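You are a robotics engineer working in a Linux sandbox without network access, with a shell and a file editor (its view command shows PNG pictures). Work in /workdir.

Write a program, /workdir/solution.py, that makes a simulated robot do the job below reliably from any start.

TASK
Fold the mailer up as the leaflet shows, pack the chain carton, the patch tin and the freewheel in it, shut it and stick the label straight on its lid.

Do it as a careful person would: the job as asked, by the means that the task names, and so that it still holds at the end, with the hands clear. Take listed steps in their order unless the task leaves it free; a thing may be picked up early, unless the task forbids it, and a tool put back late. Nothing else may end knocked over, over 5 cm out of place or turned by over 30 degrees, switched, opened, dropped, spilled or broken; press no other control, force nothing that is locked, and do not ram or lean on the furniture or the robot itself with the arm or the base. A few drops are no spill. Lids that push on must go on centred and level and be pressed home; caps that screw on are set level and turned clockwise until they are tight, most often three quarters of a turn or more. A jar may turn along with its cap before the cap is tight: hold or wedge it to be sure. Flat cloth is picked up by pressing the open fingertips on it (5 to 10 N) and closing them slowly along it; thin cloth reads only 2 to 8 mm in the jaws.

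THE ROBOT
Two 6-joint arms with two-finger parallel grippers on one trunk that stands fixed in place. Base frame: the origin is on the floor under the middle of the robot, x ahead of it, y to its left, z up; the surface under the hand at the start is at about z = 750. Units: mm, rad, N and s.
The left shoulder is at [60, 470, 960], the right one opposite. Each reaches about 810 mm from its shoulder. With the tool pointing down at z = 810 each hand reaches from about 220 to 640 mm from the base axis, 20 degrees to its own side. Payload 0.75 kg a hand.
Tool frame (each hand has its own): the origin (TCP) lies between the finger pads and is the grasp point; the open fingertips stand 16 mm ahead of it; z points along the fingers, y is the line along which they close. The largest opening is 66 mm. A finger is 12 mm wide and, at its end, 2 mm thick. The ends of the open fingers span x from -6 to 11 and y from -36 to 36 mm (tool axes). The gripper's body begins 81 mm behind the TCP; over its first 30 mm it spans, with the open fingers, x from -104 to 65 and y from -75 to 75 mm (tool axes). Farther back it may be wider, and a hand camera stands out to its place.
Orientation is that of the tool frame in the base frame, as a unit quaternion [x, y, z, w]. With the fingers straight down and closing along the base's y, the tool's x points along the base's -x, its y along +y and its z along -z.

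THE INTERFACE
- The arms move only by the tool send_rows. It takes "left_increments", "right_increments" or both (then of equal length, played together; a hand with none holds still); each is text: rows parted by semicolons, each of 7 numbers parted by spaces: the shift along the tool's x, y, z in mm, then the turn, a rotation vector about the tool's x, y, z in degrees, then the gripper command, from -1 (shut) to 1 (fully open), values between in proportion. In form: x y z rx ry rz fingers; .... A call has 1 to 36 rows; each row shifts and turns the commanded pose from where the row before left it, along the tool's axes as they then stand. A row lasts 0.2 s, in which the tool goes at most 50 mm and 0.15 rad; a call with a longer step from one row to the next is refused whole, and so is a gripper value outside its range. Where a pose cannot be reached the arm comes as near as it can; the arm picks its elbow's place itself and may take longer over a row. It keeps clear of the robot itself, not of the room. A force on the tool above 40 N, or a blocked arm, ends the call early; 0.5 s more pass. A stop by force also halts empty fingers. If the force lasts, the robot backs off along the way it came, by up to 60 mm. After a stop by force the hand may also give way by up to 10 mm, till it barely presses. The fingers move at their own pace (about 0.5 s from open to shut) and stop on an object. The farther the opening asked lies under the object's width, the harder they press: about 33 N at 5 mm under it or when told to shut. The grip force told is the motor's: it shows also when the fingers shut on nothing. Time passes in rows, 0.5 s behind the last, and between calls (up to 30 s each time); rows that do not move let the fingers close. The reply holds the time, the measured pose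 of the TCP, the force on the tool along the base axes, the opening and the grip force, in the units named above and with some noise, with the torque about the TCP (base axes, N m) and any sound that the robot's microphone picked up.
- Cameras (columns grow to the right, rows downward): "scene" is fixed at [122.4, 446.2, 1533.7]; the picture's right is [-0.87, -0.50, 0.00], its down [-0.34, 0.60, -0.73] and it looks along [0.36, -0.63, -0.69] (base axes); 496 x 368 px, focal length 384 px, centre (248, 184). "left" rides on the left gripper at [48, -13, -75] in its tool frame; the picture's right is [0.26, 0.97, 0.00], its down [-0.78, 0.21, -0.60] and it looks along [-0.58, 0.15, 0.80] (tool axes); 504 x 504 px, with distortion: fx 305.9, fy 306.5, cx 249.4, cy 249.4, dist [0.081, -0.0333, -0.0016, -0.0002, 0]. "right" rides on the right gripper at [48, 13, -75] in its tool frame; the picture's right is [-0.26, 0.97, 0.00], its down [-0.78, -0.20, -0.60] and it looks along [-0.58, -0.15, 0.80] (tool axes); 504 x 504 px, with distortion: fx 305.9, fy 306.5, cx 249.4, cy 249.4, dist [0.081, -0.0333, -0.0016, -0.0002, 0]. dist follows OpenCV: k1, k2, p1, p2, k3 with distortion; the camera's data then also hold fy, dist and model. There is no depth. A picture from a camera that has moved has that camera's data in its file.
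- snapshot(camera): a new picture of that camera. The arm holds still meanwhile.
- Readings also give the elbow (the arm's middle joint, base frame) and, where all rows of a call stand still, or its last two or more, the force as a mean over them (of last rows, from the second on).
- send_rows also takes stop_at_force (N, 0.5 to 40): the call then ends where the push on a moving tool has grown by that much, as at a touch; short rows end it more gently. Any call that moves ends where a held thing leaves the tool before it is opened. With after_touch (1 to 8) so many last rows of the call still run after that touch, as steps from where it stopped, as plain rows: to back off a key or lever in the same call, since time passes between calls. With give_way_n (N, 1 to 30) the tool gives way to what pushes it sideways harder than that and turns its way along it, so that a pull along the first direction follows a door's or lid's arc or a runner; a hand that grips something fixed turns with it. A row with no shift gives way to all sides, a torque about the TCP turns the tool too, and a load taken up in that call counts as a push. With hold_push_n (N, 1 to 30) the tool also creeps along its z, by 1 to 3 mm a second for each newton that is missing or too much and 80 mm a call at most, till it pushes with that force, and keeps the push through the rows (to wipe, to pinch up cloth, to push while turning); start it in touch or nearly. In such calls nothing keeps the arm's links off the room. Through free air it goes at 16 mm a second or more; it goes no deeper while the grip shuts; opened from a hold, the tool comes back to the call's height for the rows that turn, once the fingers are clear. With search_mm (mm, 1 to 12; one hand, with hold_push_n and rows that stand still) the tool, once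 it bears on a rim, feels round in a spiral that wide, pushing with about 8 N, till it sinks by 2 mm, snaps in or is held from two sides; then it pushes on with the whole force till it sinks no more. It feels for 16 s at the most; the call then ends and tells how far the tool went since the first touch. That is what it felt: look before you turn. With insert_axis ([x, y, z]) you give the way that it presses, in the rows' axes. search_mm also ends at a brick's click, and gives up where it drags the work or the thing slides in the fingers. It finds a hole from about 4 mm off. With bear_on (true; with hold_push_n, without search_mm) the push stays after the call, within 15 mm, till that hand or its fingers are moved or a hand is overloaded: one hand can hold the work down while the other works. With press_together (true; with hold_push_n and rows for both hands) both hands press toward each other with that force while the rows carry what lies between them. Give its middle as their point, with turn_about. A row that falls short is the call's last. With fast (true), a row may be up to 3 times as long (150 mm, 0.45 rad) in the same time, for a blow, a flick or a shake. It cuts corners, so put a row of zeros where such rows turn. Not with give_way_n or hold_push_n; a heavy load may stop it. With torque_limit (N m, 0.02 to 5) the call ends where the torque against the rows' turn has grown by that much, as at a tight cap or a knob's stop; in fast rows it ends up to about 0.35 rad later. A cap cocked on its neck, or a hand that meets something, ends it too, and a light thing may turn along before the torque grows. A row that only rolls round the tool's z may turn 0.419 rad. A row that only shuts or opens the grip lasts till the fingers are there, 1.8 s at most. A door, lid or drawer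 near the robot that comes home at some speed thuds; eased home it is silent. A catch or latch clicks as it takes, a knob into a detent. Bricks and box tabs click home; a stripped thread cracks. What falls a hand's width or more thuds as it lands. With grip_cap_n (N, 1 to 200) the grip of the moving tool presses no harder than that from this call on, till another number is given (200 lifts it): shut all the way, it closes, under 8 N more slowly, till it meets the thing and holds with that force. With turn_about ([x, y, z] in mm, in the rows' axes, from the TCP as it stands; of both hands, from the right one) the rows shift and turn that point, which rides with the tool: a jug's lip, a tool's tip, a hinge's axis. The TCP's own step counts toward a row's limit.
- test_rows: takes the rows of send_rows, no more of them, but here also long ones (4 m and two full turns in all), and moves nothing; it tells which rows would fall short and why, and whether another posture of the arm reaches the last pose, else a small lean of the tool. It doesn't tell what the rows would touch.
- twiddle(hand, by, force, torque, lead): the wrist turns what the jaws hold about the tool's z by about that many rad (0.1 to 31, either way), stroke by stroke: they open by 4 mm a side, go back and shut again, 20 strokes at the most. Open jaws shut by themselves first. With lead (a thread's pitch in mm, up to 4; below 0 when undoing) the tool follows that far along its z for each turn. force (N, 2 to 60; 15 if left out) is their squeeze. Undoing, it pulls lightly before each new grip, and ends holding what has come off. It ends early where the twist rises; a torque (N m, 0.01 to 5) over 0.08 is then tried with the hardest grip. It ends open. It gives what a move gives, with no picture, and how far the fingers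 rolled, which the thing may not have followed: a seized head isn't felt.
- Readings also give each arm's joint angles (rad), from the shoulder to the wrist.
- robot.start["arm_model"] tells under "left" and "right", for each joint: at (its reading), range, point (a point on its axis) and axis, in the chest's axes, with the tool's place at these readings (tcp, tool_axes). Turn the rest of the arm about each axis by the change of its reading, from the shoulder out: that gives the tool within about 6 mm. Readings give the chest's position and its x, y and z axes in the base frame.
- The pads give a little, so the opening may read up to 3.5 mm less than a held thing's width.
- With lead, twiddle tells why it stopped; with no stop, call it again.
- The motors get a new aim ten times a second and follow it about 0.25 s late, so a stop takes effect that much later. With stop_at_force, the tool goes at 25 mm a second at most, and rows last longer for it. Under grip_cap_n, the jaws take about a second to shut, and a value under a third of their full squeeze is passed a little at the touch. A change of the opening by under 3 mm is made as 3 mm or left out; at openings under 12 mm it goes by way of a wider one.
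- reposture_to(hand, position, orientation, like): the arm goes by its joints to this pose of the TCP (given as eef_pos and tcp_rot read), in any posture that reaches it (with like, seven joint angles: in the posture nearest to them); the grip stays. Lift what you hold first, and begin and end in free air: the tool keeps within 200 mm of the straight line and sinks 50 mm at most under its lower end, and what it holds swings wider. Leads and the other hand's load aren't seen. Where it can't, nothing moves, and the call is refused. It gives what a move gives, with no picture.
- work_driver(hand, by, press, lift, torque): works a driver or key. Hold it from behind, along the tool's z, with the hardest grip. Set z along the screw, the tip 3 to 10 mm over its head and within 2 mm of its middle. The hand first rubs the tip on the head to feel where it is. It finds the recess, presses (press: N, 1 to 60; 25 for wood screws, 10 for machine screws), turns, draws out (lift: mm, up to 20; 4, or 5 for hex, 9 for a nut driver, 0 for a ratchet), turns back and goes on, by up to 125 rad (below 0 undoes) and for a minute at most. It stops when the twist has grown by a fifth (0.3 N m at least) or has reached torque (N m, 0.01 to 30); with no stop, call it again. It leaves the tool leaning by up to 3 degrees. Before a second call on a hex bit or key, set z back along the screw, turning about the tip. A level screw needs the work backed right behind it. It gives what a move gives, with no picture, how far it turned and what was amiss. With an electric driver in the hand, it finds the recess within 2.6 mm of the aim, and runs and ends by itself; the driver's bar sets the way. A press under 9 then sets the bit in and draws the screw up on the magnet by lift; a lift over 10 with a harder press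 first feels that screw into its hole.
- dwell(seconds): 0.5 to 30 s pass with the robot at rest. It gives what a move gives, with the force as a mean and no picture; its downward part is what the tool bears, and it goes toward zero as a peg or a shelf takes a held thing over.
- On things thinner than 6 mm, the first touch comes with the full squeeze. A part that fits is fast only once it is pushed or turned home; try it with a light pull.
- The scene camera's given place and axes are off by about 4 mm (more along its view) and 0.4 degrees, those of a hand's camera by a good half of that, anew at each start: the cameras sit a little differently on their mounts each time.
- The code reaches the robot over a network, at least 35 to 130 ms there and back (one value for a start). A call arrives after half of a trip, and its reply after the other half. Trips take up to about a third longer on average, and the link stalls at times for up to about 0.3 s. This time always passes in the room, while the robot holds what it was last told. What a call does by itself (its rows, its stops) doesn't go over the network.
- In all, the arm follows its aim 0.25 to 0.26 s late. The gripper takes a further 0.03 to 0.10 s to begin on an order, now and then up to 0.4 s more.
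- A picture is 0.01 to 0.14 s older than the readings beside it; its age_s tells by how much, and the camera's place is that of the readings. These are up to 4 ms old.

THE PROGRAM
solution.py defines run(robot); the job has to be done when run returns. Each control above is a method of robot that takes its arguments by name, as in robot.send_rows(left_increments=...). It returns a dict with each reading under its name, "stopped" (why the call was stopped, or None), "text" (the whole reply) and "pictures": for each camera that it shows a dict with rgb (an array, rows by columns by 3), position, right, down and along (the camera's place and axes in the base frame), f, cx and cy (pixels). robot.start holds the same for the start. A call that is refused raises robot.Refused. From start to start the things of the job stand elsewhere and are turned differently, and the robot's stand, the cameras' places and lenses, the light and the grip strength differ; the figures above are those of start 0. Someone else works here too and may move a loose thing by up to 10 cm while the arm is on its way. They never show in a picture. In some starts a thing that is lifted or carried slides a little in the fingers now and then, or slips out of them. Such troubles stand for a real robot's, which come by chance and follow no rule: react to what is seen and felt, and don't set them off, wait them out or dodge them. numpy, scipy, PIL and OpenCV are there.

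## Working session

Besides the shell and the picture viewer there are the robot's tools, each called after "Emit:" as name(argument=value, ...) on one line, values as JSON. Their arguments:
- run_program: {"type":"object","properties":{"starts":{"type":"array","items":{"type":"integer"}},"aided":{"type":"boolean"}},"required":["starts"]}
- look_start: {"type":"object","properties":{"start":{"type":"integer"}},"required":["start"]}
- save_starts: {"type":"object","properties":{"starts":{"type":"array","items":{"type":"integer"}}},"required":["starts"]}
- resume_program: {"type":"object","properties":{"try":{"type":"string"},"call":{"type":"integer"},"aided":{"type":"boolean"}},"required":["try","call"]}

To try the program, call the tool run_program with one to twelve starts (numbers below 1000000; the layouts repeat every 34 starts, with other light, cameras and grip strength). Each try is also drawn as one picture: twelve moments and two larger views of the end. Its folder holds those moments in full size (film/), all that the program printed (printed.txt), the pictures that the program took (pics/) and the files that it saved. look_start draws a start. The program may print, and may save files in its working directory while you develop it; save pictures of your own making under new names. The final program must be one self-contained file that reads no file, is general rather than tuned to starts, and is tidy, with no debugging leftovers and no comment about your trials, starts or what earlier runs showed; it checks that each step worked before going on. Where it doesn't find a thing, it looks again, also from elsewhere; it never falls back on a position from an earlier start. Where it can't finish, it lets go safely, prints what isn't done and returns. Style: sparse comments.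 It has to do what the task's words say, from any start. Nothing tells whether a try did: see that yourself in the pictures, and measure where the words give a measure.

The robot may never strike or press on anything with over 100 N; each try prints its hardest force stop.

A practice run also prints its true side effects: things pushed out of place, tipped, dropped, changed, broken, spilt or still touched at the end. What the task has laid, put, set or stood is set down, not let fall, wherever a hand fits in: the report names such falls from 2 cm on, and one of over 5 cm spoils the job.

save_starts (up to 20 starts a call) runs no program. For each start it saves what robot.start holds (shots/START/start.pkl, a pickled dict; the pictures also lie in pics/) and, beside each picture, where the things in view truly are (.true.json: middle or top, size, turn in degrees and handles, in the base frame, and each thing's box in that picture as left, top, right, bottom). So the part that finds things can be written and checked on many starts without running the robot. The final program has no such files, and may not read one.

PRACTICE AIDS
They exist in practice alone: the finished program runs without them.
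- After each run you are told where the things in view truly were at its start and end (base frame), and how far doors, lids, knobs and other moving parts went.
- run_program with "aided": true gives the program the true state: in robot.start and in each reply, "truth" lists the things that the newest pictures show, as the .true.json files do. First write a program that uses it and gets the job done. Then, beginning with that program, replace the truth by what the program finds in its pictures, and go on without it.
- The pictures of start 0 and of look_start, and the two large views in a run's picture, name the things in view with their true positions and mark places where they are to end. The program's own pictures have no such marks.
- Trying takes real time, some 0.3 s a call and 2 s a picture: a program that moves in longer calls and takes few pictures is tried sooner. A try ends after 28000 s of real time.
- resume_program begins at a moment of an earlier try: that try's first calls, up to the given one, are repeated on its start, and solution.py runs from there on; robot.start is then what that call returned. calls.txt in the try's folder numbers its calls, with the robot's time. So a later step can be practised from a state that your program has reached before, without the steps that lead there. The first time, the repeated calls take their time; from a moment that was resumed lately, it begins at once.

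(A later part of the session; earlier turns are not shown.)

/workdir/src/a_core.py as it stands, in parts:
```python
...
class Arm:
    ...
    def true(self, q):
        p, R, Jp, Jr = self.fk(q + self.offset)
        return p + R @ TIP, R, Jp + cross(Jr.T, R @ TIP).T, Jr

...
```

```bash
cd /workdir; cat src/d_box.py src/f_fold.py
```

```text
def mailer_panels():
    """name: (parent, point on the crease, direction away from the crease, outline in the flat blank)"""
    def both(half):
        return half + [(-u, v) for u, v in half[::-1]]

    panels = {
        'base': (None, (0, 0), (0, 1), both([(93.3, -56.5), (93.3, 56.5)])),
        'front': ('base', (0, -56.5), (0, -1), both([(4, -109.6), (9, -114), (10.5, -119.3), (90.3, -119.3), (90.3, -56.5)])),
        'back': ('base', (0, 56.5), (0, 1), both([(90.3, 56.5), (90.3, 119.4)])),
        'lid': ('back', (0, 119.4), (0, 1), both([(82.3, 119.4), (82.3, 229.1)])),
        'flap': ('lid', (0, 229.1), (0, 1), both([(77.5, 229.1), (77.5, 255), (76.5, 273), (70.5, 281.5), (60, 287.3)]))}
    ear = [(90, 60), (139.5, 60), (142.5, 63), (142.5, 102), (118.5, 116), (90, 118)]
    sides = {
        'front ear': ('front', 90, [(u, -v) for u, v in ear]),
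        'back ear': ('back', 90, ear),
        'outer': ('base', 93.3, [(93.3, -58), (156.3, -58), (156.3, 58), (93.3, 58)]),
        'top': ('outer', 156.3, [(156.3, -54), (163.1, -53.5), (163.1, 53.5), (156.3, 54)]),
        'inner': ('top', 163.1, [(163.1, -53.5), (224.3, -50.5), (224.3, 50.5), (163.1, 53.5)]),
        'wing': ('lid', 82, [(82, 121.5), (93, 123.5), (104, 129), (115, 139), (136.3, 169.5), (136.3, 204.3), (82, 223)])}
    for h, s in SIDE.items():
        for name, (parent, crease, outline) in sides.items():
            parent = h + ' ' + parent if parent in sides else parent
            panels[h + ' ' + name] = parent, (crease * s, 0), (s, 0), [(u * s, v) for u, v in outline]
    return {name: (parent, vec(*at, CARD / 2), vec(*away, 0), np.array(outline, float))
            for name, (parent, at, away, outline) in panels.items()}


PANELS = mailer_panels()


def panel_frames(place, folds):
    """For each panel (t, R), so that t + R @ p is where the point p of the flat blank lies. Folds are in degrees."""
    frames = {None: (place.origin, place.R)}
    for name, (parent, at, away, _) in PANELS.items():
        t, R = frames[parent]
        Q = R @ rot(np.cross(away, EZ), folds.get(name, 0))
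        frames[name] = t + R @ at - Q @ at, Q
    return frames


HAND = {-1: 'left', 1: 'right'}
FRONT, BACK = -1, 1
END = {FRONT: 'front', BACK: 'back'}


class Folder(Bot):
    """Strokes on the mailer. Side s is 1 for the right and -1 for the left; u counts outwards on that side."""

    def __init__(self, robot):
        super().__init__(robot)
        self.box, self.folds = None, dict.fromkeys(PANELS, 0.0)

    def at(self, s, u, v, z):
        return self.box((s * u, v, z))

    def towards(self, s, u, v, z):
        return self.box.R @ vec(s * u, v, z)

    def tool(self, s, out, back, roll):
        """Fingers down and closing along u, rolled about the vertical, the wrist leaning outwards and backwards."""
        return self.box.R @ expm(np.radians(vec(-back, s * out, 0))) @ rot(EZ, s * roll) @ frame(-EZ, -EX)

    def finger(self, s, u, v, z, R, opening, which=1):
        """The hand's pose that puts the tip of its outer (1) or inner (-1) finger at a point."""
        across = R[:, 1] * np.sign(R[:, 1] @ self.towards(s, which, 0, 0))
        return self.at(s, u, v, z) - across * opening / 2, R, opening

    def do(self, s, way, speed=5, rest=0, cap=None):
        self.move(speed, rest=rest, options=cap and {'grip_cap_n': cap}, **{HAND[s]: way})

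    def reach(self, s, pose, height):
        self.hop(height, **{HAND[s]: pose})

    def stand_by(self, s, height=150):
        self.reach(s, (self.at(s, 250, -40, height), self.tool(s, 10, 0, 0), 66), height)

    def hold(self, s, u, v, height=25, lean=(41, 10, -139)):
        """Press the card to the table with the shut fingers."""
        p = self.at(s, u, v, 5)
        self.reach(s, (p + 12 * EZ, self.tool(s, *lean), 0), height)
        self.do(s, [(p,), (None, None, None, -17 * EZ)], 8)

    def pry(self, s, u, v, radius, lift, roll, lean):
        """Lift an edge off the table: the outer finger closes on it with a light, steady push and rises."""
        def pose(z, out=0):
            R = self.tool(s, 8.5 + lean * max(z, 0) / lift, 0, roll)
            return self.finger(s, u + out - radius + np.sqrt(radius ** 2 - z ** 2), v, z + level, R, 58)[:2]

        arm, inwards, level = self.arms[HAND[s]], self.towards(s, -1, 0, 0), 0
        self.do(s, [(*pose(8, 8), 58, 0 * EZ), pose(-1, 8), (None, None, None, -4 * EZ)], 6)
        level = max(arm.pose[0][2] - arm.aim[0][2] - 3, 0)
        self.do(s, [(*pose(-1), 0, 4 * inwards - 3 * EZ)], 3, rest=4, cap=4)
        self.note('closed')
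        self.do(s, [(None, None, None, 4 * inwards)] + [pose(z) for z in (0, 1, 2, 3, 4, 5.5, 7, 9, *range(11, lift + 1, 3))], 5)
        self.note('pried')

    def stand_up(self, s, u, v, radius, lift, roll, grip):
        """Stand a flat panel upright by its outer edge and pinch it."""
        def beside(z):
            return self.finger(s, u + 8, v, z, self.tool(s, 8.5, 0, roll), 58)

        self.reach(s, beside(12), 80)
        self.pry(s, u, v, radius, lift, roll, 0)
        for attempt in range(3):
            self.do(s, [(*beside(lift - 3), 0 * EZ)], 8)
            self.pry(s, u, v, radius, lift, roll, 9)
            self.do(s, [(*self.finger(s, u - .58 * radius, v, lift, self.tool(s, 16, 0, roll), 40)[:2], None, 0 * EZ), grip], 4, rest=4)
            self.note('stood')
            if self.arms[HAND[s]].width < 25:
                self.do(s, [(None, None, 9), (None,), (None, None, 0)], rest=4, cap=200)
                if self.arms[HAND[s]].width > 1.2:
                    return
            self.do(s, [(self.at(s, u - 25, v, 75), None, 58), beside(70)], 15)
        raise Failed('the card does not come up')

    def stand_ear(self, s, end, lean):
        self.stand_up(s, 142.5, end * 84, 52, 23, 165, self.on_ear(s, end, 0, 90, self.tool(s, 0, lean, 180)))

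    def fold_back_ear(self, s):
        self.hold(-s, 0, 82, 100, (30, 13, -115))
        self.stand_ear(s, BACK, 0)
        self.hold(-s, 47, 20, 25, (32, -1, -119))
        tips = (93, 32, 2), (80, 30, 5), (66, 22, 8), (57, 14, 8), (54, 8, 8)
        way = [self.finger(s, u, 84, z, self.tool(s, out, 0, 180), 36) for u, z, out in tips]
        self.do(s, way + [(None, None, None, -6 * EZ)], 7)
        self.wait(6)
        self.note('pressed')
        self.do(s, [(*way[3], 0 * EZ), way[2], way[1], self.finger(s, 110, 84, 45, self.tool(s, 0, 0, 180), 66)], 15)
        self.folds[HAND[s] + ' back ear'] = 102

    def on_ear(self, s, end, wall, ear, R, r=26, l=41):
        """The hand's place for a pinch r from the wall's crease and l from the ear's."""
        n = l * sind(ear)
        p = self.at(s, 90 + l * cosd(ear), end * (56.5 + r * cosd(wall) - n * sind(wall)), 1.3 + r * sind(wall) + n * cosd(wall))
        return p + 5 * R[:, 2], R

    def raise_front(self, s):
        """Swing the front wall up by its pinched ear; past halfway a downward push on the ear holds it."""
        way = []
        for wall in range(10, 91, 10):
            R = self.tool(s, 0, np.interp(wall, (0, 45, 60, 90), (-20, 25, 25, 0)), 180)
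            up, inwards = np.interp(wall, (10, 25, 40, 60, 90), (2, 1, -2, -8, -10)), np.interp(wall, (10, 40, 60, 90), (1, 4, 3, 0))
            way.append((*self.on_ear(s, FRONT, wall, 90, R), 0, self.towards(s, 0, inwards, up)))
        self.do(s, way, 5)
        self.folds['front'] = 80
        self.note('raise')

    def about_back(self, pose, angle):
        crease, Q = self.at(1, 0, 56.5, 1.3), rot(self.box.R[:, 0], angle)
        return crease + Q @ (pose[0] - crease), Q @ pose[1]

    def raise_back(self, s):
        """Turn the back wall up by an ear. The wrist has room for some 45 degrees at a time, so it takes a new grip."""
        wall, name = 0, HAND[s] + ' back ear'
        for ear, r in ((76, 39), (76, 37), (88, 33)):
            R = rot(self.towards(s, 0, s, 0), 90 - ear) @ self.tool(s, 0, 15 + wall, 180)
            p, R = grip = self.about_back((self.on_ear(s, BACK, 0, ear, R, r, 39)[0], R), wall)
            inwards = self.towards(s, -1, 0, 0) * 39 * sind(self.folds[name] - ear) / 2
            if not wall:
                self.reach(s, (p + inwards - 25 * R[:, 2], R, 44), 80)
            self.do(s, [(p + inwards, R, 44, 0 * EZ), (p, None, 0)], 8, rest=4)
            self.note('pinched')
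            self.do(s, [(*self.about_back(grip, a), 0, -3 * EZ) for a in np.linspace(0, 47, 7)[1:]], 5, rest=1)
            self.note('turned')
            if ear < 80:
                self.wait(8)
                self.do(s, [(*self.about_back(grip, 35), 0, 0 * EZ), (None, None, 44)], 8, rest=2)
                wall = self.folds['back'] = (wall + 34) / 2
                self.folds[name] = 84
                self.note('free')
        self.do(s, [(self.about_back(grip, 91 - wall)[0], None, None, -16 * EZ)], 4, rest=2)
        self.note('stop')
        firm = (*self.arms[HAND[s]].aim, None, -18 * EZ)
        self.do(s, [(*self.about_back(self.arms[HAND[s]].pose, -5), None, -8 * EZ)], rest=2)
        self.folds['back'] = 86
        self.note('eased')
        return firm

    def unfold_front_ear(self, s):
        way = [(*self.on_ear(s, FRONT, 90, ear, self.tool(s, 0, 0, ear + 90)), 0, -9 * max(sind(ear), 0) * EZ)
               for ear in range(75, -46, -15)]
        self.do(s, way, 8)
        self.wait(2)
        self.do(s, [(None, None, 50)], rest=2)
        self.folds.update({'front': 48, HAND[s] + ' front ear': -5})

    def overfold_front(self, s, top, seconds):
        def tip(wall):
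            if wall < 90:
                return self.at(s, -9, -56.5 - 63 * cosd(wall) - np.interp(wall, (55, 90), (16, 3)), 63 * sind(wall) - 26)
            return self.at(s, -9, -56.5 - 43 * cosd(wall) - 3 * sind(wall), 1.3 + 43 * sind(wall) - 3 * cosd(wall))

        start = self.folds['front']
        self.reach(s, (tip(start) + self.towards(s, 0, -14, 0), self.tool(s, 31, 12, -89), 0), 100)
        self.do(s, [(tip(a), None, None, self.towards(s, 0, sind(a), cosd(a)) * a / 30) for a in np.linspace(start, top, 9)], 6)
        self.wait(seconds)
        self.note('over')
        self.do(s, [(tip(a), None, None, 0 * EZ) for a in np.linspace(top, 70, 6)[1:]], 10)
        self.folds['front'] = 88

    def fold_front_ear(self, s, top=163, seconds=10):
        name, wall = HAND[s] + ' front ear', self.folds['front']
        start = self.folds[name]
        poses = [self.on_ear(s, FRONT, w, ear, self.tool(s, 0, 0, ear - 90), 38, 38)
                 for w, ear in zip(np.r_[wall, [89] * 11], np.linspace(start, top, 12))]
        self.reach(s, (*poses[0], 36), 90)
        self.do(s, [(None, None, 0)], rest=3)
        self.do(s, poses[1:], 8)
        self.wait(seconds)
        self.note('ear over')
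        self.do(s, poses[-2:6:-1] + [(None, None, 36)], 12, rest=1)
        self.folds[name] = 92

    def lift_side(self, s, roll):
        """Raise a side by its edge. The arc is a little tight, so that the crease below the wall's top gives first."""
        arm = self.arms[HAND[s]]
        self.reach(s, self.finger(s, 232, 0, 12, self.tool(s, 8.5, 0, roll), 58), 80)
        self.pry(s, 224.3, 0, 100, 23, roll, 0)
        opening = arm.width
        p, R = arm.aim
        u0 = s * self.box.local(p)[0] + opening / 2 - 220.6
        arc = (15, 127.5, 11, 0), (22, 125, 14, 0), (31, 123, 17, 0), (45, 120, 18, 0), (60, 114, 18, -6), (75, 105, 12, -12), (97, 100, 4, -12)
        way = [self.finger(s, 93.3 + r * cosd(a) + u0 * cosd(a), 0, 1.3 + r * sind(a), self.tool(s, out, back, roll), opening)
               for a, r, out, back in arc]
        self.do(s, [(None, None, opening, 0 * EZ)], rest=2, cap=200)
        for pose in way:
            self.do(s, [pose], 5)
            self.note('side')
        self.wait(4)
        self.do(s, [way[-2], (self.at(s, 150, 0, 140), None, 66)], 12)
        self.folds.update({HAND[s] + ' outer': 46, HAND[s] + ' top': 15, HAND[s] + ' inner': 5})

    def inner_finger(self, s, tips):
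        return [self.finger(s, u, -2, z, self.tool(s, out, -12, 180), w, -1) for u, z, out, w in tips]

    def upright_side(self, s):
        way = self.inner_finger(s, [(u, z, 10, 56) for u, z in ((218, 50), (194, 70), (168, 93), (141, 106), (116, 104), (104, 90))])
        self.reach(s, way[0], 150)
        self.do(s, way[1:], 7)
        self.note('upright')

    def curl_side(self, s, angles):
        """Bend the wall's top over, pushing close to its crease, or the weaker crease beyond would give instead."""
        way = [(*self.inner_finger(s, [(93.3 - 17 * sind(a), 64.3 + 17 * cosd(a), 12, 56)])[0], self.towards(s, -cosd(a), 0, -sind(a)) * 7)
               for a in angles]
        self.do(s, way, 3)
        self.note('curl')

    def roll_side(self, s):
        self.clicks = 0
        way = self.inner_finger(s, [(71, 52, 10, 56), (63, 40, 6, 54), (62, 28, 3, 50), (66, 18, 0, 40)])
        self.do(s, [(*way[0], -4 * EZ), (*way[1], 0 * EZ)], 4)
        self.wait(6)
        self.note('curl')
        self.do(s, way[2:], 6)
        self.do(s, [(self.at(s, u, -4, z), None, w) for u, z, w in ((84, 17, 30), (85, 18, 22), (87, 19, 14))], 1.2, rest=2)
        self.note('squeezed')

    def click_tabs(self, s):
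        """Pinch the rolled wall at its foot and slide down to start the tabs, then press them home from above."""
        R = self.tool(s, 0, -12, 180)
        for attempt in range(3):
            for z in (14, 10):
                self.do(s, [(None, None, 24, 0 * EZ), (None,), (self.at(s, 88, -4, z), R), (None, None, 0)], rest=5)
                self.note('low')
            self.do(s, [(None, None, None, -36 * EZ)], rest=3)
            self.note('push')
            self.do(s, [(None, None, None, 0 * EZ), (None, None, 24), (None,), (self.at(s, 89, -4, 80),), (None, None, 0), (None,), (None,)], 12)
            self.do(s, [(self.at(s, 88, -4, 68),), (None, None, None, -32 * EZ)], 4, rest=2)
            self.note('push')
            self.do(s, [(None, None, None, 0 * EZ), (self.at(s, 89, -4, 80),), (None, None, 24), (None,)], 12)
            if self.clicks > 1:
                self.folds.update({HAND[s] + ' outer': 90, HAND[s] + ' top': 86, HAND[s] + ' inner': 94, HAND[s] + ' back ear': 90})
                return
        raise Failed('the tabs do not click')

    def hold_side(self, s, push=8, height=150):
        self.reach(s, (self.at(s, 90, -30, 80), self.tool(s, 0, -15, 180), 30), height)
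        self.do(s, [(self.at(s, 90, -20, 38),), (None, None, 0), (None,), (None,), (None,), (None, None, None, -push * EZ)], 12)

    def free_side(self, s):
        self.do(s, [(None, None, None, 0 * EZ), (None, None, 30), (None,), (self.at(s, 90, -32, 85),)], 12)

    def wait(self, seconds):
        self.update(self.robot.dwell(seconds=seconds))

    def note(self, tag):
        pass
```

```bash
cd /workdir; cat src/g_lid.py src/h_pack.py src/i_label.py; echo ------; cat dev/dbg.py; echo -----; cat dev/mk.py dev/dry.py dev/lib.py; echo ----; cat dev/e44.py dev/e45.py
```

```text
class Closer(Folder):
    def on_panel(self, s, panel, u, v, n, folds):
        """A point n off a panel's inside, given on the flat blank, and the panel's axes."""
        t, R = panel_frames(self.box, {**self.folds, **folds})[panel]
        return t + R @ vec(s * u, v, CARD / 2 + n), R

    def side_grip(self, s, panel, u, v, flip, folds, n=0):
        p, R = self.on_panel(s, panel, u, v, n, folds)
        return p, R @ frame(-s * EX, s * flip * EZ)

    def on_flap(self, s, **folds):
        return self.side_grip(s, 'flap', 66, 264, -1, folds)

    def pinch(self, s, grip, opening):
        p, R = grip
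        self.reach(s, (p - 90 * R[:, 2], R, opening), 150)
        self.do(s, [(p - 25 * R[:, 2],)], 20)
        self.do(s, [(p,), (None, None, 0)], 10, rest=4)
        self.note('pinch')

    def let_go(self, s, opening):
        p, R = self.arms[HAND[s]].aim
        self.do(s, [(None, None, opening, 0 * EZ), (None,), (None,), (p - 25 * R[:, 2],)], 10)
        self.do(s, [(p - 90 * R[:, 2],)], 25)

    def stages(self, **folds):
        count = int(max(abs(a - self.folds[name]) for name, a in folds.items()) / 8) + 1
        stages = [{name: self.folds[name] + (a - self.folds[name]) * (i + 1) / count for name, a in folds.items()} for i in range(count)]
        self.folds.update(folds)
        return stages

    def guide_flap(self, s, **folds):
        self.do(s, [self.on_flap(s, **x) for x in self.stages(**folds)], 10, rest=1)
        self.note('guide')

    def bend_lid_back(self):
        def grip(**folds):
            return self.side_grip(-1, 'lid', 120, 190, 1, folds)

        self.pinch(-1, grip(), 40)
        self.do(-1, [grip(**x) for x in self.stages(lid=-62)], 10)
        self.wait(6)
        self.do(-1, [grip(**x) for x in self.stages(lid=-30)], 10)
        self.let_go(-1, 30)

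    def behind_wing(self, s, angle, opening=56, **folds):
        """The front finger's tip is on the outside of the wing."""
        u, n = 82 + 40 * cosd(angle) + 2 * sind(angle), 40 * sind(angle) - 2 * cosd(angle)
        R = self.side_grip(s, 'lid', 0, 0, 1, {'lid': 5})[1]
        return self.on_panel(s, 'lid', u, 187, n, folds)[0] - s * R[:, 1] * opening / 2, R, opening

    def turn_wing(self, s, top):
        p, R, opening = self.behind_wing(s, -28)
        self.reach(s, (p - 60 * R[:, 2], R, opening), 150)
        self.do(s, [(p,)] + [self.behind_wing(s, a) for a in np.linspace(-10, top, 10)], 8, rest=1)
        self.note('wing')

    def crease_wing(self, s):
        self.turn_wing(s, 125)
        self.do(s, [(*self.side_grip(s, 'lid', 45, 187, 1, {}, n), w) for n, w in ((7, 38), (6, 16))], 4, rest=3)
        self.note('wing')
        self.wait(12)
        self.do(s, [self.behind_wing(s, 125), self.behind_wing(s, 95)], 10)
        self.let_go(s, 56)
        self.folds[HAND[s] + ' wing'] = 90

    def enter_wings(self):
        self.turn_wing(1, 100)
        self.folds['right wing'] = 100
        stages = self.stages(lid=36, flap=80)
        self.move(5, rest=1, left=[self.on_flap(-1, **x) for x in stages], right=[self.behind_wing(1, 100, **x) for x in stages])
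        self.note('wings in')
        self.let_go(1, 56)
        self.folds['right wing'] = 89

    def astride(self, **folds):
        """One fingertip on the lid and one on the flap, so that closing them bends the flap in."""
        a, b = (self.on_panel(1, panel, -12, v, -CARD / 2, folds)[0] for panel, v in (('lid', 195), ('flap', 266)))
        return (a + b) / 2, frame(np.cross(self.box.R[:, 0], b - a), b - a), np.linalg.norm(b - a)

    def on_lid(self, **folds):
        R = self.tool(1, 0, -8, 90)
        return self.on_panel(1, 'lid', -12, 195, -CARD / 2, folds)[0] + R[:, 1] * 30, R, 60

    def tuck(self):
        self.guide_flap(-1, lid=50, flap=98)
        p, R, opening = self.astride(flap=92)
        self.reach(1, (p - 50 * R[:, 2], R, 66), 200)
        self.do(1, [(p,), (None, None, opening)], 8, rest=2)
        self.note('astride')
        self.let_go(-1, 9)
        self.note('free')
        self.reach(-1, (self.at(-1, 130, 90, 50), self.tool(-1, 36, 16, 94), 0), 100)
        self.do(-1, [(self.at(-1, 12, 90, 47),)], 20)
        self.do(-1, [(self.at(-1, 12, 64, 47), None, None, self.towards(1, 0, -3, 0))], 5, rest=1)
        self.note('free')
        self.do(1, [(*self.astride(**x), self.towards(1, 0, 3, 0)) for x in self.stages(lid=51, flap=120)], 3, rest=3)
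        self.note('tuck')
        self.do(1, [self.astride(**x) for x in self.stages(lid=68)], 4, rest=1)
        self.note('tuck')
        self.folds['lid'] = 78
        self.do(1, [(*self.on_lid(), -3 * EZ)], 4, rest=1)
        self.note('tuck')
        self.do(1, [self.on_lid(**x) for x in self.stages(lid=90, flap=90)] + [(None, None, None, -12 * EZ)], 5, rest=2)
        self.note('shut')
        self.do(-1, [(self.at(-1, 30, 90, 60), None, None, 0 * EZ)], 12)
        self.wait(5)
        self.do(1, [(None, None, None, 0 * EZ), self.on_lid(lid=50)], 10)


# name: size, place in the mailer (u, v, z, turn), grip (offset, height, width, lean)
ITEMS = {
    'patch tin': ((70, 40, 17), (-28, 4, 0, 90), (0, 2, 40, 12)),
    'freewheel': ((68, 68, 17), (38, 4, 0, 90), (21, 4, 9, 17)),
    'chain carton': ((100, 52, 18), (0, -2, 17, 0), (0, 4, 52, 18))}


class Packer(Closer):
    def item_grip(self, name, place, flip, z=0):
        offset, height, _, lean = ITEMS[name][2]
        return place((0, offset, z + height)), place.R @ rot(EY, -lean) @ frame(-EZ, flip * EY)

    def pack(self, name, place):
        _, (u, v, z, turn), (_, _, width, _) = ITEMS[name]
        arm, options = self.arms['left'], []
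        goal = Place(*self.box((u, v, 0))[:2], self.box.xyt[2] + np.radians(turn))
        for flip in (1, -1):
            for yaw in np.radians(np.arange(0, 360, 30 if name == 'freewheel' else 180)):
                poses = self.item_grip(name, Place(*(place.xyt + [0, 0, yaw])), flip), self.item_grip(name, goal, flip, z + CARD)
                q = [arm.posture(p + h * EZ, R) for p, R in poses for h in (0, 90)]
                if all(x is not None for x in q):
                    options.append((np.abs(q[0] - q[2]).sum() + 3 * abs(q[0][3]), flip, poses))
        if not options:
            raise Failed('cannot reach the ' + name)
        _, flip, ((p, R), (p1, R1)) = min(options, key=lambda o: o[0])
        print(name, flip)
        self.reach(-1, (p + 30 * EZ, R, min(width + 20, 66)), 100)
        self.do(-1, [(p + 6 * EZ,), (p,), (None, None, None, -3 * EZ), (None, None, 0, 0 * EZ)], 8, rest=4)
        self.note('gripped')
        self.do(-1, [(p + 40 * EZ,)], 10)
        self.reach(-1, (self.at(-1, 190, -30, 100), R1, 0), 100)
        self.go(25, left=[(p1 + (85 - z) * EZ,)])
        self.note('over')
        self.do(-1, [(p1 + 8 * EZ,), (p1,), (None, None, None, -3 * EZ)], 8, rest=1)
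        self.note('down')
        self.do(-1, [(None, None, width + 8, 0 * EZ), (None,), (None,), (p1 + (85 - z) * EZ,), (self.at(-1, 190, -30, 100),)], 15)


LABEL = 85, 60


class Labeller(Packer):
    def label_grip(self, place, pitch, slant, x=0, z=0):
        """A pinch on the label's near end, bent up by pitch; the place's x axis runs along the label from its middle."""
        R = place.R @ rot(EY, pitch) @ rot(EZ, slant) @ frame(EX, EZ)
        return place((x - 31, 0, z)), R
------


import pickle, base64, copy, re
CHECK=True
np.set_printoptions(suppress=True, precision=1, linewidth=220)
RESUME=None
DRY=False; QUIET=(); PEEK=()
class Log:
    def __init__(s, robot):
        s.r=robot; s.start=robot.start; s.Refused=robot.Refused; s.T={}; s.n=0; s.states={}; s.b=None; s.V={}; s.log=[]
        if RESUME: s.n=RESUME['n']; s.start=RESUME['start']; s.T=RESUME['T']
        s.see(robot.start); s.log.append((s.n,'start',{},robot.start))
    def see(s,r):
        for t in r.get('truth',[]): s.T[t['name']]=t
        s.fresh={t['name'] for t in r.get('truth',[])}
    def __getattr__(s, n):
        def f(**k):
            if n=='send_rows' and CHECK:
                t=s.r.test_rows(**{a:v for a,v in k.items() if a.endswith('increments')})['text']; s.n+=1
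                if 'every row' not in t: print('!!',s.n+1,re.sub(r'(row \d+), [\d, ]*',r'\1.. ',t)[:170])
            r=getattr(s.r,n)(**k); s.n+=1; s.log.append((s.n,n,k,r)); s.see(r); s.keep(); return r
        return f
    def keep(s):
        if s.b: s.states[s.n]=copy.deepcopy(dict(arms={h:vars(a) for h,a in s.b.arms.items()},V=s.V,T=s.T,mem={k:(v.xyt if isinstance(v,Place) else v) for k,v in vars(s.b).items() if k not in ('robot','reply','arms','views')}))
    def save(s):
        st=dict(s.start); st['pictures']={c:{k:v for k,v in p.items() if k!='rgb'} for c,p in st['pictures'].items()}
        pickle.dump(s.log,open('log.pkl','wb')); pickle.dump((st,s.states),open('states.pkl','wb'))
    def place(s):
        m=s.T['mailer']; return Place(m['centre'][0],m['centre'][1],np.radians(m['yaw']))
    def angles(s):
        ab=lambda n:''.join(w[0] for w in n.split()[1:]).upper()
        m=s.T['mailer']
        return '[%d %d %d y%d t%d] '%(*m['centre'],m['yaw'],m['tilt'])+' '.join('%s%d'%(ab(n),round(t['now'])) for n,t in sorted(s.T.items()) if 'now' in t and abs(t['now'])>1.5 and n in s.fresh)
def side(b,s='right'):
    T=b.robot.T; a=[T['mailer %s %s'%(s,x)]['now'] for x in ('outer wall','wall top','inner wall')]; c=np.cumsum(a)
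    print('   tab u%.1f z%.1f'%(93.3+cosd(c)@[63,6.8,64.3],1.3+sind(c)@[63,6.8,64.3]))
def say(b,place,tag='',hands=HANDS):
    o='%d %s'%(b.robot.n,tag)
    for h in hands:
        a=b.arms[h]; o+=' %s %s e%s F%s w%.0f'%(h[0],place.local(a.pose[0]),(a.pose[0]-a.aim[0])@place.R,np.round(a.force@place.R).astype(int),a.width)
    print(o,b.robot.angles() if 'mailer' in b.robot.T else '',' '.join(l[:70] for l in b.reply['text'].split('\n') if not l.startswith(('left','right','chest','clock'))))
def guarded(f):
    def run(robot):
        raw=robot.start; robot=Log(robot); b=robot.b=Dev(robot)
        if RESUME:
            for h,a in b.arms.items(): vars(a).update({k:v for k,v in RESUME['arms'][h].items() if k!='eye'})
            robot.V=RESUME['V']; vars(b).update(RESUME.get('mem',{})); b.box=b.box is not None and Place(*b.box) or None
            if 'left_eef_pos' in raw: b.update(raw)
        try: f(b,robot,robot.V)
        except Failed as e: print('FAILED',e)
        finally: robot.save()
    return run
PARK=(.35,0.,1.7,0,1.45,.35)
VIEWS=[(0.55,0.63,1.69,1.15,1.1,-0.43),(1.42,0.43,1.68,-0.86,1.61,-0.43),(1.43,0.33,1.72,-0.66,0.69,2.82),(0.81,0.79,0.95,0.11,1.36,2.78),(0.15,0.33,2.05,1.28,0.89,2.06)]
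HOME=Place(355,0,-np.pi/2)
def quickcal(b,place):
    shots=[]
    for h in HANDS:
        arm=b.arms[h]; arm.opening=66
        for q in VIEWS:
            b.swing(**{h:[q]})
            m=measure_blank(b.look(h),place,75,12)
            if m: shots.append(m[0])
            else: print('no fit')
        b.swing(**{h:[PARK]})
    pl,res=calibrate(shots,place)
    print('cal',len(shots),pl.xyt[:2],np.degrees(pl.xyt[2]),'true',place.xyt[:2],np.degrees(place.xyt[2]),np.abs(res).max(1))
    b.robot.V['pl']=pl.xyt; b.robot.keep(); print('calibrated at call',b.robot.n)
    return pl
def lean(h,p,tilt,roll=0):
    out=unit((p-vec(60,-470*SIDE[h],0))*[1,1,0]); z=np.sin(np.radians(tilt))*out-np.cos(np.radians(tilt))*EZ
    return frame(z,np.cross(EZ,out))@rot(EZ,roll*SIDE[h])
def truedrag(b,HOME=HOME):
    robot=b.robot
    b.swing(left=[PARK],right=[PARK])
    for i in range(3):
        pl=robot.place(); d=np.degrees(HOME.xyt[2]-pl.xyt[2])
        if abs(d)<2.5 and np.linalg.norm(pl.origin-HOME.origin)<8: break
        at={'left':vec(-120,85,4),'right':vec(115,85,4)}
        b.go(**{h:[(pl(at[h])+50*EZ,lean(h,pl(at[h]),22-8*SIDE[h]),0,0*EZ)] for h in HANDS})
        b.move(**{h:[(pl(at[h]),),(None,None,None,-7*EZ)] for h in HANDS},speed=10)
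        b.move(**{h:[(HOME(at[h]),lean(h,HOME(at[h]),22-8*SIDE[h]))] for h in HANDS},speed=10,turn=3,rest=1); say(b,HOME,'drag',[])
        b.go(**{h:[(None,None,None,0*EZ),(HOME(at[h])+40*EZ,)] for h in HANDS},speed=20)
    b.swing(left=[PARK],right=[PARK])

def arc(h0,axis,r0,a):
    return h0+rot(axis,a)@r0
def wait(b,pl,s=3):
    b.update(b.robot.dwell(seconds=s)); say(b,pl,'wait',[])
def here(b):
    t=b.robot.place().xyt; return Place(*(t+b.robot.V.get('d',0)))
def ang(robot,n): return robot.T['mailer '+n]['now']
def sd(x): return np.sin(np.radians(x))
def cd(x): return np.cos(np.radians(x))
def pry(b,h,edge,inw,r,cap=4,top=42):
    pl=here(b); e=pl(edge); n=pl.R@vec(*inw); R=frame(.15*n-EZ,n*SIDE[h]); off=29*R[:,1]*SIDE[h]-4*n
    b.go(**{h:[(None,None,58),(e+off+45*EZ,R),(e+off+10*EZ,)]})
    b.move(**{h:[(e+off-1*EZ,),(None,None,None,-4*EZ)]},speed=4)
    b.move(**{h:[(None,None,0,-2*EZ+3*n)]},rest=5,options=dict(grip_cap_n=cap))
    way=[(e+off,None,None,1.5*cap*n)]+[(e+off+r*sd(a)*EZ+r*(1-cd(a))*n,) for a in np.linspace(7,top,6)]
    try: b.move(**{h:way},speed=2.5)
    except Failed as x: print(x)
    say(b,pl,'pried',[h])
    b.move(**{h:[(None,None,66,0*EZ),(e+off-8*n+50*EZ,)]},speed=10,options=dict(grip_cap_n=200)); say(b,pl,'off',[])

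def tool(pl,du,dv,roll): return pl.R@expm(np.radians(vec(-dv,du,0)))@rot(EZ,roll)@frame(-EZ,-EX)
def hold(b,h,p,R,w=0,f=17,height=40):
    b.hop(height,**{h:(p+12*EZ,R,w)}); b.move(**{h:[(p,),(None,None,None,-f*EZ)]},speed=8)

NAMES={n:('mailer '+{'front':'front wall','back':'back wall','lid':'lid','flap':'tuck flap'}.get(n,n.replace('outer','outer wall').replace('inner','inner wall').replace('top','wall top').replace('wing','lid wing'))) for n in PANELS if n!='base'}
class Dev(Labeller):
    def note(s,tag,hands=None):
        s.robot.keep()
        if not DRY and (tag not in QUIET):
            if tag in PEEK: s.look(s.last)
            say(s,s.box,tag,[h for h in HANDS if h==s.last] if hands is None else hands)
            if tag in ('squeezed','low','push'): side(s,s.last)
    def do(s,side,*a,**k):
        s.last=HAND[side]; Folder.do(s,side,*a,**k)
    def sense(s,tag=''):
        if DRY:
            s.box=DRY if isinstance(DRY,Place) else s.box or here(s); return
        s.look('scene'); s.box=here(s)
        for n,t in NAMES.items():
            if t in s.robot.fresh: s.folds[n]=s.robot.T[t]['now']
        s.note('== '+tag,[])
def item(b,n):
    t=b.robot.T[n]; return Place(*t['centre'][:2],np.radians(t['yaw']))
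def inbox(b):
    for n in ITEMS:
        t=b.robot.T[n]; print('  ',n,b.box.local(vec(*t['centre'])),t['yaw']+90,t['tilt'],n in b.robot.fresh)
TRAY={'front':90,'back':90,**{h+' '+n:a for h in HANDS for n,a in (('outer',90),('top',86),('inner',94),('front ear',90),('back ear',90))}}
-----
import sys,glob,pickle,base64,py_compile,zlib
# mk.py exp.py [run call]
s=''.join(open(f).read() for f in sorted(glob.glob('/workdir/src/*.py')))+open('/workdir/dev/dbg.py').read()
if len(sys.argv)>2:
    run=glob.glob('/workdir/runs/%03d_*'%int(sys.argv[2]))[0]; n=int(sys.argv[3])
    st,states=pickle.load(open(run+'/states.pkl','rb'))
    R=dict(states[n],n=n,start=st)
    s=s.replace('RESUME=None','import zlib\nRESUME=pickle.loads(zlib.decompress(base64.b64decode(%r)))'%base64.b64encode(zlib.compress(pickle.dumps(R))))
    print(run.split('/')[-1],n)
s+=open(sys.argv[1]).read()
open('/workdir/solution.py','w').write(s); py_compile.compile('/workdir/solution.py',doraise=True)
# kinematic dry run of solution.py: reach, slab, table and hand-hand clearance
import sys,io,contextlib,traceback
g={}; exec(open('/workdir/dev/geo.py').read(),g)
s={'__name__':'sol'}; exec(compile(open('/workdir/solution.py').read(),'/workdir/solution.py','exec'),s); np=s['np']
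seen={}
def play(self,paths,options=None):
    where=[f.lineno for f in traceback.extract_stack() if f.filename.endswith('solution.py') and f.name not in ('move','go','swing','hop','do','reach')][-1]
    stack=[f.name for f in traceback.extract_stack()]; where=(where,[f.lineno for f in traceback.extract_stack() if f.name=='run'][-1])
    for i in range(max(map(len,paths.values()))):
        for h,p in paths.items():
            a=self.arms[h]; q,a.opening,a.push=p[min(i,len(p)-1)]; a.goal=a.q=q.copy(); a.width=max(a.opening,2.6)
        o=g['clear'](getattr(self,'box',None) or g['Place'](2000,0,0),self.folds,**{h:(*a.pose,a.opening) for h,a in self.arms.items()})
        for k,d in o.items():
            if (k[1]=='table' or k[1] in g['PANELS']) and ((k[0][2]=='f' and (k[1]=='table' or 'reach' not in stack or k[0][0] not in [h[0] for h in paths] or i<9)) or d>(1 if k[0][2]=='f' else 6)): continue
            if ':' in k[1] and d>12: continue
            seen.setdefault(where,{})[k]=min(d,seen.get(where,{}).get(k,99))
    return None
s['Bot'].play=play; s['DRY']=s['Place'](float(sys.argv[2]),float(sys.argv[3]),-np.pi/2) if len(sys.argv)>3 else True; s['Log'].save=lambda self:None
S=g['start'](int(sys.argv[1]) if len(sys.argv)>1 else 19)
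import json,glob
for f in glob.glob('/workdir/shots/%d/pics/*scene.true.json'%(int(sys.argv[1]) if len(sys.argv)>1 else 19)):
    t=json.load(open(f)); TR=t if isinstance(t,list) else [v for v in t.values() if isinstance(v,list)][0]
if not s['RESUME']: S['truth']=TR
class Fake:
    start=dict(S); Refused=Exception
    def __getattr__(self,n): return lambda **k: dict(S)
if s['RESUME']: Fake.start={'pictures':{}}; s['RESUME']['start']['pictures']=S['pictures']
s['Bot'].update=lambda self,r:None
buf=io.StringIO()
with contextlib.redirect_stdout(buf): s['run'](Fake())
for l in buf.getvalue().split('\n'):
    if 'FAILED' in l or 'DRY' in l: print(l)
L=open('/workdir/solution.py').read().split('\n')
done=set()
for w,o in seen.items():
  key=g['fmt'](dict(sorted(o.items(),key=lambda x:x[1])[:3]))
  if key not in done: done.add(key); print('DRY',L[w[1]-1].strip()[:28],'|',L[w[0]-1].strip()[:34],'->',g['fmt'](dict(sorted(o.items(),key=lambda x:x[1])[:3])))
import pickle,glob,sys
src=''.join(open(f).read() for f in sorted(glob.glob('/workdir/src/*.py')))
exec(compile(src,'src','exec'))
np.set_printoptions(suppress=True, precision=2, linewidth=220)
def start(s): return pickle.load(open(f'/workdir/shots/{s}/start.pkl','rb'))
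----
def lab(b,tag):
    t=b.robot.T['label']; print(tag,t['centre'],t['yaw'],t['tilt'],t['foot_top_z'],'label' in b.robot.fresh,b.robot.T['label feeder']['centre'])
@guarded
def run(b,robot,V):
    t=robot.T['label']; pl=Place(*t['centre'][:2],np.radians(t['yaw']+90))
    b.hop(150,left=(*b.aim_camera('left',b.at(1,0,-20,90),vec(0,-1,-.35),210,vec(1,0,0)),66))
    p,R=b.label_grip(pl,35,0,0,76)
    b.reach(1,(p-40*R[:,2],R,30),150); b.do(1,[(p,)],8,rest=1); b.look('right')
    b.do(1,[(None,None,0)],rest=4); b.note('pinch'); b.look('right'); lab(b,'pinched')
    for x,z in ((4,96),(18,120),(30,160)):
        b.do(1,[b.label_grip(pl,40,0,x,z)],5,rest=1); b.note('peel'); b.look('right'); lab(b,'peel')
    goal=Place(*b.at(1,12,0,0)[:2],b.box.xyt[2]+np.pi/2)
    b.reach(1,(*b.label_grip(goal,35,0,0,150),0),160); b.look('left'); b.look('right'); lab(b,'over'); b.note('over')
def lab(b,tag):
    t=b.robot.T['label']; print(tag,b.box.local(vec(*t['centre'])),t['yaw'],t['tilt'],t['foot_top_z'],'label' in b.robot.fresh,{k:v for k,v in t.items() if k not in ('name','centre','yaw','tilt','foot_top_z','size','box')})
@guarded
def run(b,robot,V):
    goal=Place(*b.at(1,12,2,0)[:2],b.box.xyt[2]+np.pi/2); L=75
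    def pose(a,r): return b.label_grip(goal,35,0,31+42.5-r*cosd(a),63.5+r*sind(a))
    p,R=pose(40,L)
    b.go(15,right=[(p+10*EZ,R)])
    for a,r in ((40,L),(30,L-1),(18,L-2),(4,L-1)):
        b.do(1,[pose(a,r)],3,rest=1); b.note('lay'); b.look('left'); lab(b,'lay')
    RL=b.tool(-1,40,12,94)
    b.reach(-1,(b.at(1,12,22,80),RL,0),120)
    b.do(-1,[(b.at(1,12,22,64),),(None,None,None,-6*EZ)],5,rest=1); b.note('press'); b.look('right'); lab(b,'press')
    b.do(1,[(None,None,12)],rest=2); b.look('right')
    p,R=b.arms['right'].aim
    b.do(1,[(p+b.towards(1,0,-16,1),),(p+b.towards(1,0,-26,14),)],4); b.look('right'); b.note('out'); lab(b,'out')
    b.stand_by(1)
    b.do(-1,[(b.at(1,12,-36,64),)],6); b.note('wiped')
    b.do(-1,[(None,None,None,0*EZ),(b.at(1,12,-36,90),)],10); b.look('left'); lab(b,'done')
```

```bash
cd /workdir; cat dev/geo.py; cat dev/show.py dev/calls.py; ls runs | tail -5; ls runs/085_start19; ls shots/0 shots/0/pics; python -c "
import json;print(json.load(open('/workdir/shots/0/pics/000_scene.true.json')))" | cut -c1-3000
```

```text
# offline clearance checker and schematic renderer
exec(open('/workdir/dev/lib.py').read())
import mujoco, itertools
from scipy.spatial import ConvexHull
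def box(x,y,z): return np.array(list(itertools.product(x,y,z)),float)
def finger(s):
    P=[]
    for d,x0,x1,y0,y1 in ((0,0,9.5,0,2),(16,-6,15,1,7.5),(60,-23,30,5,25),(66,-25,32,6,26),(90,-20,25,8,28)):
        P+=[(x-4.7,s*y,-d) for x in (x0,x1) for y in (y0,y1)]
    return np.array(P,float)
G={'f+':finger(1),'f-':finger(-1),'rail':box((-25,21),(-76,76),(-90,-117)),'cam':box((42,64),(-16,28),(-88,-112)),
   'd405':box((-120,-70),(-23,23),(-110,-157)),'mount':box((-80,30),(-25,25),(-125,-160)),'body':box((-32,28),(-38,38),(-117,-215)),'wrist':box((-30,25),(-32,32),(-215,-290))}
def hull(P): return P[ConvexHull(P).vertices]
PV={n:hull(np.array([(u,v,z) for u,v in p[3] for z in (0,CARD)])) for n,p in PANELS.items()}
FIX={'slab':box((-200,178),(-700,700),(600,838)),'table':box((100,900),(-700,400),(700,750))}
MESH={**{h[0]+':'+n:(P*[1,-1 if h=='left' and n=='cam' else 1,1]) for h in HANDS for n,P in G.items()},**PV,**FIX}
names=list(MESH)
xml='<mujoco><asset>'+''.join('<mesh name="m%d" vertex="%s"/>'%(i,' '.join('%.5f'%x for x in (MESH[n]/1000).ravel())) for i,n in enumerate(names))+'</asset><worldbody>'+''.join('<body mocap="true"><geom type="mesh" mesh="m%d"/></body>'%i for i in range(len(names)))+'</worldbody></mujoco>'
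M=mujoco.MjModel.from_xml_string(xml); Dd=mujoco.MjData(M)
def poses(place,folds,**hands):
    T={n:(np.zeros(3),np.eye(3)) for n in FIX}
    fr=panel_frames(place,folds); T.update({n:fr[n] for n in PANELS})
    for h,(p,R,w) in hands.items():
        for n in G: T[h[0]+':'+n]=(p+R[:,1]*w/2*{'f+':1,'f-':-1}.get(n,0),R)
    return T
EQ={n:ConvexHull(P).equations for n,P in MESH.items()}
def sat(a,c,T):
    f=lambda a,c:((((MESH[c]@T[c][1].T+T[c][0]-T[a][0])@T[a][1])@EQ[a][:,:3].T).min(0)+EQ[a][:,3]).max()
    return max(f(a,c),f(c,a))
def clear(place,folds,lim=12,**hands):
    T=poses(place,folds,**hands)
    for n,(t,R) in T.items():
        i=names.index(n); Dd.mocap_pos[i]=t/1000; Dd.mocap_quat[i]=Rot.from_matrix(R).as_quat()[[3,0,1,2]]
    mujoco.mj_kinematics(M,Dd); out={}
    for a in T:
        if ':' not in a: continue
        for c in T:
            if ':' in c and c[0]<=a[0]: continue
            d=mujoco.mj_geomDistance(M,Dd,names.index(a),names.index(c),.05,None)*1000
            if abs(d)<1e-3: d=sat(a,c,T)
            if d<(3 if c=='slab' else lim+10*(':' in c)): out[a,c]=d
    return out
def fmt(o): return ' '.join('%s|%s %.0f'%(a,c,d) for (a,c),d in sorted(o.items(),key=lambda x:x[1]))
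def draw(place,folds,az=0,el=30,size=420,span=520,centre=(0,20,70),**hands):
    T=poses(place,folds,**hands); a,e=np.radians(az),np.radians(el)
    al=place.R@vec(-np.sin(a)*np.cos(e),np.cos(a)*np.cos(e),-np.sin(e)); ri=place.R@vec(np.cos(a),np.sin(a),0); C=np.column_stack([ri,np.cross(al,ri),al])
    img=np.full((size,size,3),255,np.uint8); Z=np.full((size,size),1e9); yy,xx=np.mgrid[:size,:size]; ID=np.zeros((size,size),int); k=0
    for n,(t,R) in T.items():
        if n in FIX: continue
        P=((MESH[n]@R.T+t-place(centre))@C)*size/span+[size/2,size/2,0]; H=ConvexHull(P); k+=1
        col=vec(110,170,210) if n in PANELS else vec(220,140,120) if n[0]=='l' else vec(120,190,120)
        for s,q in zip(H.simplices,H.equations):
            if q[2]>-1e-4: continue
            m=np.zeros((size,size),np.uint8); cv2.fillConvexPoly(m,np.round(P[s,:2]*16).astype(np.int32),1,8,4)
            z=np.clip(-(q[0]*xx+q[1]*yy+q[3])/q[2],P[s,2].min(),P[s,2].max()); m=(m>0)&(z<Z); Z[m]=z[m]; ID[m]=k; img[m]=col*(.65+.35*abs(q[:3]@unit((.3,.5,.8))))
    img[(ID!=np.roll(ID,1,0))|(ID!=np.roll(ID,1,1))]=0
    return img
def lean(h,p,tilt,roll=0):
    out=unit((p-vec(60,-470*SIDE[h],0))*[1,1,0]); z=np.sin(np.radians(tilt))*out-np.cos(np.radians(tilt))*EZ
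    return frame(z,np.cross(EZ,out))@rot(EZ,roll*SIDE[h])
S0=start(19); ARMS={h:Arm(h,S0) for h in HANDS}
def reach(h,p,R):
    a=ARMS[h]; best=None
    for r in (0,2,-2):
        q,m=a.ik(p,R,vec(1,.4,1.3,0,1.2,r))
        q[5]=(q[5]+np.pi)%(2*np.pi)-np.pi
        mar=np.minimum(q-a.limits[:,0],a.limits[:,1]-q).min()
        if m<1: return q,mar
    return q,-9
def bad(o,lim=8):
    return fmt({k:d for k,d in o.items() if not (k[0][2]=='f' and ':' not in k[1] and -4<d) and (d<lim+6*(':' in k[1]))})
sd=lambda x:np.sin(np.radians(x)); cd=lambda x:np.cos(np.radians(x))
def tool(pl,du,dv,roll):
    """wrist leaning du towards +u and dv towards +v; roll 0: closing along u, D405 to the back; roll turns anticlockwise seen from above"""
    return pl.R@expm(np.radians(vec(-dv,du,0)))@rot(EZ,roll)@frame(-EZ,-EX)
def margins(states,pl,touch=()):
    out={}; q={}
    for F,hands in states:
        for h,(p,R,w) in hands.items():
            a=ARMS[h]
            if h in q: q[h],m=a.ik(p,R,q[h]); m=-9 if m>1 else 0
            else: q[h],m=reach(h,p,R); m=-9 if m==-9 else 0
            Q=q[h]; lim=np.minimum(Q-a.limits[:,0],a.limits[:,1]-Q); lim[4]=min(lim[4],abs(Q[4])-.2); lim[2]=min(lim[2],Q[2]-.25)
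            far=np.linalg.norm(p-220*R[:,2]-a.points[1])
            k=h[0]+':q%d'%lim.argmin(); out[k]=min(out.get(k,99),(lim.min()-.05)*60 if m==0 else -30-max(0,far-560))
        for (a,c),d in clear(pl,F,25,**hands).items():
            if a[2]=='f' and (c=='table' or c in touch or a[0]+':'+c in touch or c=='base'): continue
            d=d+12 if c=='slab' else d-8 if ':' in c else d
            out[a+'|'+c]=min(out.get(a+'|'+c,99),d)
    return out
def optimise(f,x0,span,places=((345,0),(385,-30)),touch=(),n=150,pref=.03,seed=0):
    rng=np.random.default_rng(seed); x0=np.array(x0,float); span=np.array(span,float)
    def cost(x,show=False):
        o={}
        for xy in places:
            pl=Place(*xy,-np.pi/2)
            for k,d in margins(f(pl,*x),pl,touch).items(): o[k]=min(o.get(k,99),d)
        if show: print(np.round(x).astype(int),' '.join('%s %.0f'%kv for kv in sorted(o.items(),key=lambda kv:kv[1])[:5]))
        return sum(max(0,14-d)**2 for d in o.values())**.5+pref*100*np.sum(((x-x0)/np.maximum(span,1e-9))**2)/len(x)
    best=(cost(x0),x0)
    for i in range(n):
        s=1 if i<n/3 else .35 if i<2*n/3 else .12
        x=np.clip((x0 if i<n/6 else best[1])+s*span*rng.uniform(-1,1,len(x0))*(rng.random(len(x0))<.6),x0-span,x0+span); c=cost(x)
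        if c<best[0]: best=c,x
    cost(best[1],True); return best[1]
def folder(pl):
    b=Closer.__new__(Closer); b.box=pl; b.folds={}; return b
def FF(**k):
    F={}
    for n,a in k.items():
        F[{'F':'front','B':'back','LID':'lid','FLAP':'flap'}.get(n) or {'L':'left ','R':'right '}[n[0]]+{'F':'front ear','B':'back ear','O':'outer','T':'top','I':'inner','W':'wing'}[n[1]]]=a
    return F
# show.py n [scale] [cam]: the last n pictures of the newest run side by side, brightened
import cv2,glob,numpy as np,sys,os
r=sorted(glob.glob('/workdir/runs/*'),key=os.path.getmtime)[-1]; n=int(sys.argv[1]); k=float(sys.argv[2]) if len(sys.argv)>2 else 1
fs=[f for f in sorted(glob.glob(r+'/pics/*.png'),key=lambda f:int(f.split('/')[-1].split('_')[0])) if (sys.argv[3] in f.split('/')[-1] if len(sys.argv)>3 else 'scene' not in f)][-n:]
ims=[cv2.imread(f) for f in fs]; c=min(len(ims),3 if len(ims)!=4 else 2)
while len(ims)%c: ims.append(ims[0]*0)
im=np.vstack([np.hstack(ims[i:i+c]) for i in range(0,len(ims),c)]); im=(255*(im/255.)**.75).astype(np.uint8)
cv2.imwrite('/workdir/tmp/m.png',cv2.resize(im,None,fx=k,fy=k,interpolation=cv2.INTER_CUBIC)); print([f.split('/')[-1] for f in fs])
# calls.py run a b : readings of calls a..b in the blank's frame
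import sys,glob,pickle
exec(open('/workdir/dev/lib.py').read())
run=glob.glob('/workdir/runs/%03d_*'%int(sys.argv[1]))[0]; L=pickle.load(open(run+'/log.pkl','rb')); np.set_printoptions(suppress=True,precision=1,linewidth=200)
for n,name,k,r in L:
    if int(sys.argv[2])<=n<=int(sys.argv[3]) and 'left_eef_pos' in r:
        m=[t for t in r.get('truth',[]) if t['name']=='mailer']; pl=Place(*m[0]['centre'][:2],np.radians(m[0]['yaw'])) if m else pl
        o='%d %s %s'%(n,name,[int(x) for x in (*pl.xyt[:2],np.degrees(pl.xyt[2]))])
        for h in HANDS:
            if h+'_increments' in k:
                R=Rot.from_quat(r[h+'_tcp_rot']).as_matrix()
                o+=' %s%d %s F%s w%.0f'%(h[0],k[h+'_increments'].count(';')+1,pl.local(r[h+'_eef_pos']+R@TIP),np.array(r[h+'_force'])@pl.R,r[h+'_gripper_width'])
        print(o,r.get('stopped') and r['stopped'][:30] or '')
081_start19
082_start19
083_start19
084_start19
085_start19
calls.txt
film
film.png
log.pkl
pics
printed.txt
solution.py
states.pkl
shots/0:
pics
start.pkl

shots/0/pics:
000_left.json
000_left.png
000_left.true.json
000_right.json
000_right.png
000_right.true.json
000_scene.json
000_scene.png
000_scene.true.json
{'time_s': 0.0, 'things': [{'name': 'mailer', 'centre': [432.0, -256.0, 751.0], 'size': [186.0, 113.0, 3.0], 'yaw': -90.0, 'tilt': 0, 'foot_top_z': [750.0, 753.0], 'box': [239, 173, 281, 229]}, {'name': 'chain carton', 'centre': [341.0, 152.0, 759.0], 'size': [100.0, 52.0, 18.0], 'yaw': -83.0, 'tilt': 0, 'foot_top_z': [750.0, 768.0], 'box': [201, 308, 245, 365]}, {'name': 'mailer inside', 'top': [436.0, -256.0, 753.0], 'size': [142.0, 86.0], 'yaw': -90.0}, {'name': 'patch tin', 'centre': [535.0, 88.0, 758.0], 'size': [70.0, 40.0, 17.0], 'yaw': 38.0, 'tilt': 0, 'foot_top_z': [750.0, 767.0], 'box': [152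, 262, 183, 283]}, {'name': 'freewheel', 'centre': [519.0, -24.0, 758.0], 'size': [68.0, 68.0, 17.0], 'yaw': 11.0, 'tilt': 0, 'foot_top_z': [750.0, 767.0], 'box': [187, 232, 215, 255]}, {'name': 'label', 'centre': [598.0, -476.0, 825.0], 'size': [60.0, 85.0, 0.0], 'yaw': -91.0, 'tilt': 0, 'foot_top_z': [824.0, 826.0], 'box': [244, 114, 273, 131]}, {'name': 'mailer right front ear', 'centre': [345.0, -371.0, 751.0], 'handles': [[349.0, -390.0, 751.0]], 'moves': 'turns', 'axis': [-1.0, 0.0, 0.0], 'pivot': [343.0, -346.0, 751.0], 'now': -0.0, 'shut_open': [90.0, 0.0]}, {'name': 'mailer right outer wall', 'centre': [432.0, -381.0, 751.0], 'moves': 'turns', 'axis': [-1.0, 0.0, 0.0], 'pivot': [432.0, -349.0, 751.0], 'now': -0.0, 'shut_open': [90.0, 0.0]}, {'name': 'mailer front wall', 'centre': [344.0, -256.0, 751.0], 'moves': 'turns', 'axis': [0.0, 1.0, 0.0], 'pivot': [375.0, -256.0, 751.0], 'now': 0.0, 'shut_open': [90.0, 0.0]}, {'name': 'mailer right wall top', 'centre': [432.0, -416.0, 751.0], 'moves': 'turns', 'axis': [-1.0, 0.0, 0.0], 'pivot': [432.0, -412.0, 751.0], 'now': 0.0, 'shut_open': [90.0, 0.0]}, {'name': 'mailer right inner wall', 'centre': [432.0, -450.0, 751.0], 'handles': [[432.0, -473.0, 751.0]], 'moves': 'turns', 'axis': [-1.0, 0.0, 0.0], 'pivot': [432.0, -419.0, 751.0], 'now': 0.0, 'shut_open': [90.0, 0.0]}, {'name': 'mailer left inner wall', 'centre': [431.0, -62.0, 751.0], 'handles': [[431.0, -38.0, 751.0]], 'moves': 'turns', 'axis': [1.0, 0.0, 0.0], 'pivot': [431.0, -93.0, 751.0], 'now': 0.0, 'shut_open': [90.0, 0.0], 'box': [215, 231, 263, 265]}, {'name': 'mailer left front ear', 'centre': [345.0, -141.0, 751.0], 'handles': [[349.0, -121.0, 751.0]], 'moves': 'turns', 'axis': [1.0, 0.0, 0.0], 'pivot': [343.0, -166.0, 751.0], 'now': -0.0, 'shut_open': [90.0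, 0.0], 'box': [270, 228, 282, 248]}, {'name': 'mailer right back ear', 'centre': [518.0, -371.0, 751.0], 'handles': [[514.0, -390.0, 751.0]], 'moves': 'turns', 'axis': [-1.0, 0.0, 0.0], 'pivot': [520.0, -346.0, 751.0], 'now': 0.0, 'shut_open': [90.0, 0.0], 'box': [253, 161, 271, 173]}, {'name': 'mailer left wall top', 'centre': [431.0, -96.0, 751.0], 'moves': 'turns', 'axis': [1.0, 0.0, 0.0], 'pivot': [431.0, -100.0, 751.0], 'now': 0.0, 'shut_open': [90.0, 0.0], 'box': [227, 229, 264, 247]}, {'name': 'mailer back wall', 'centre': [520.0, -256.0, 751.0], 'moves': 'turns', 'axis': 
```

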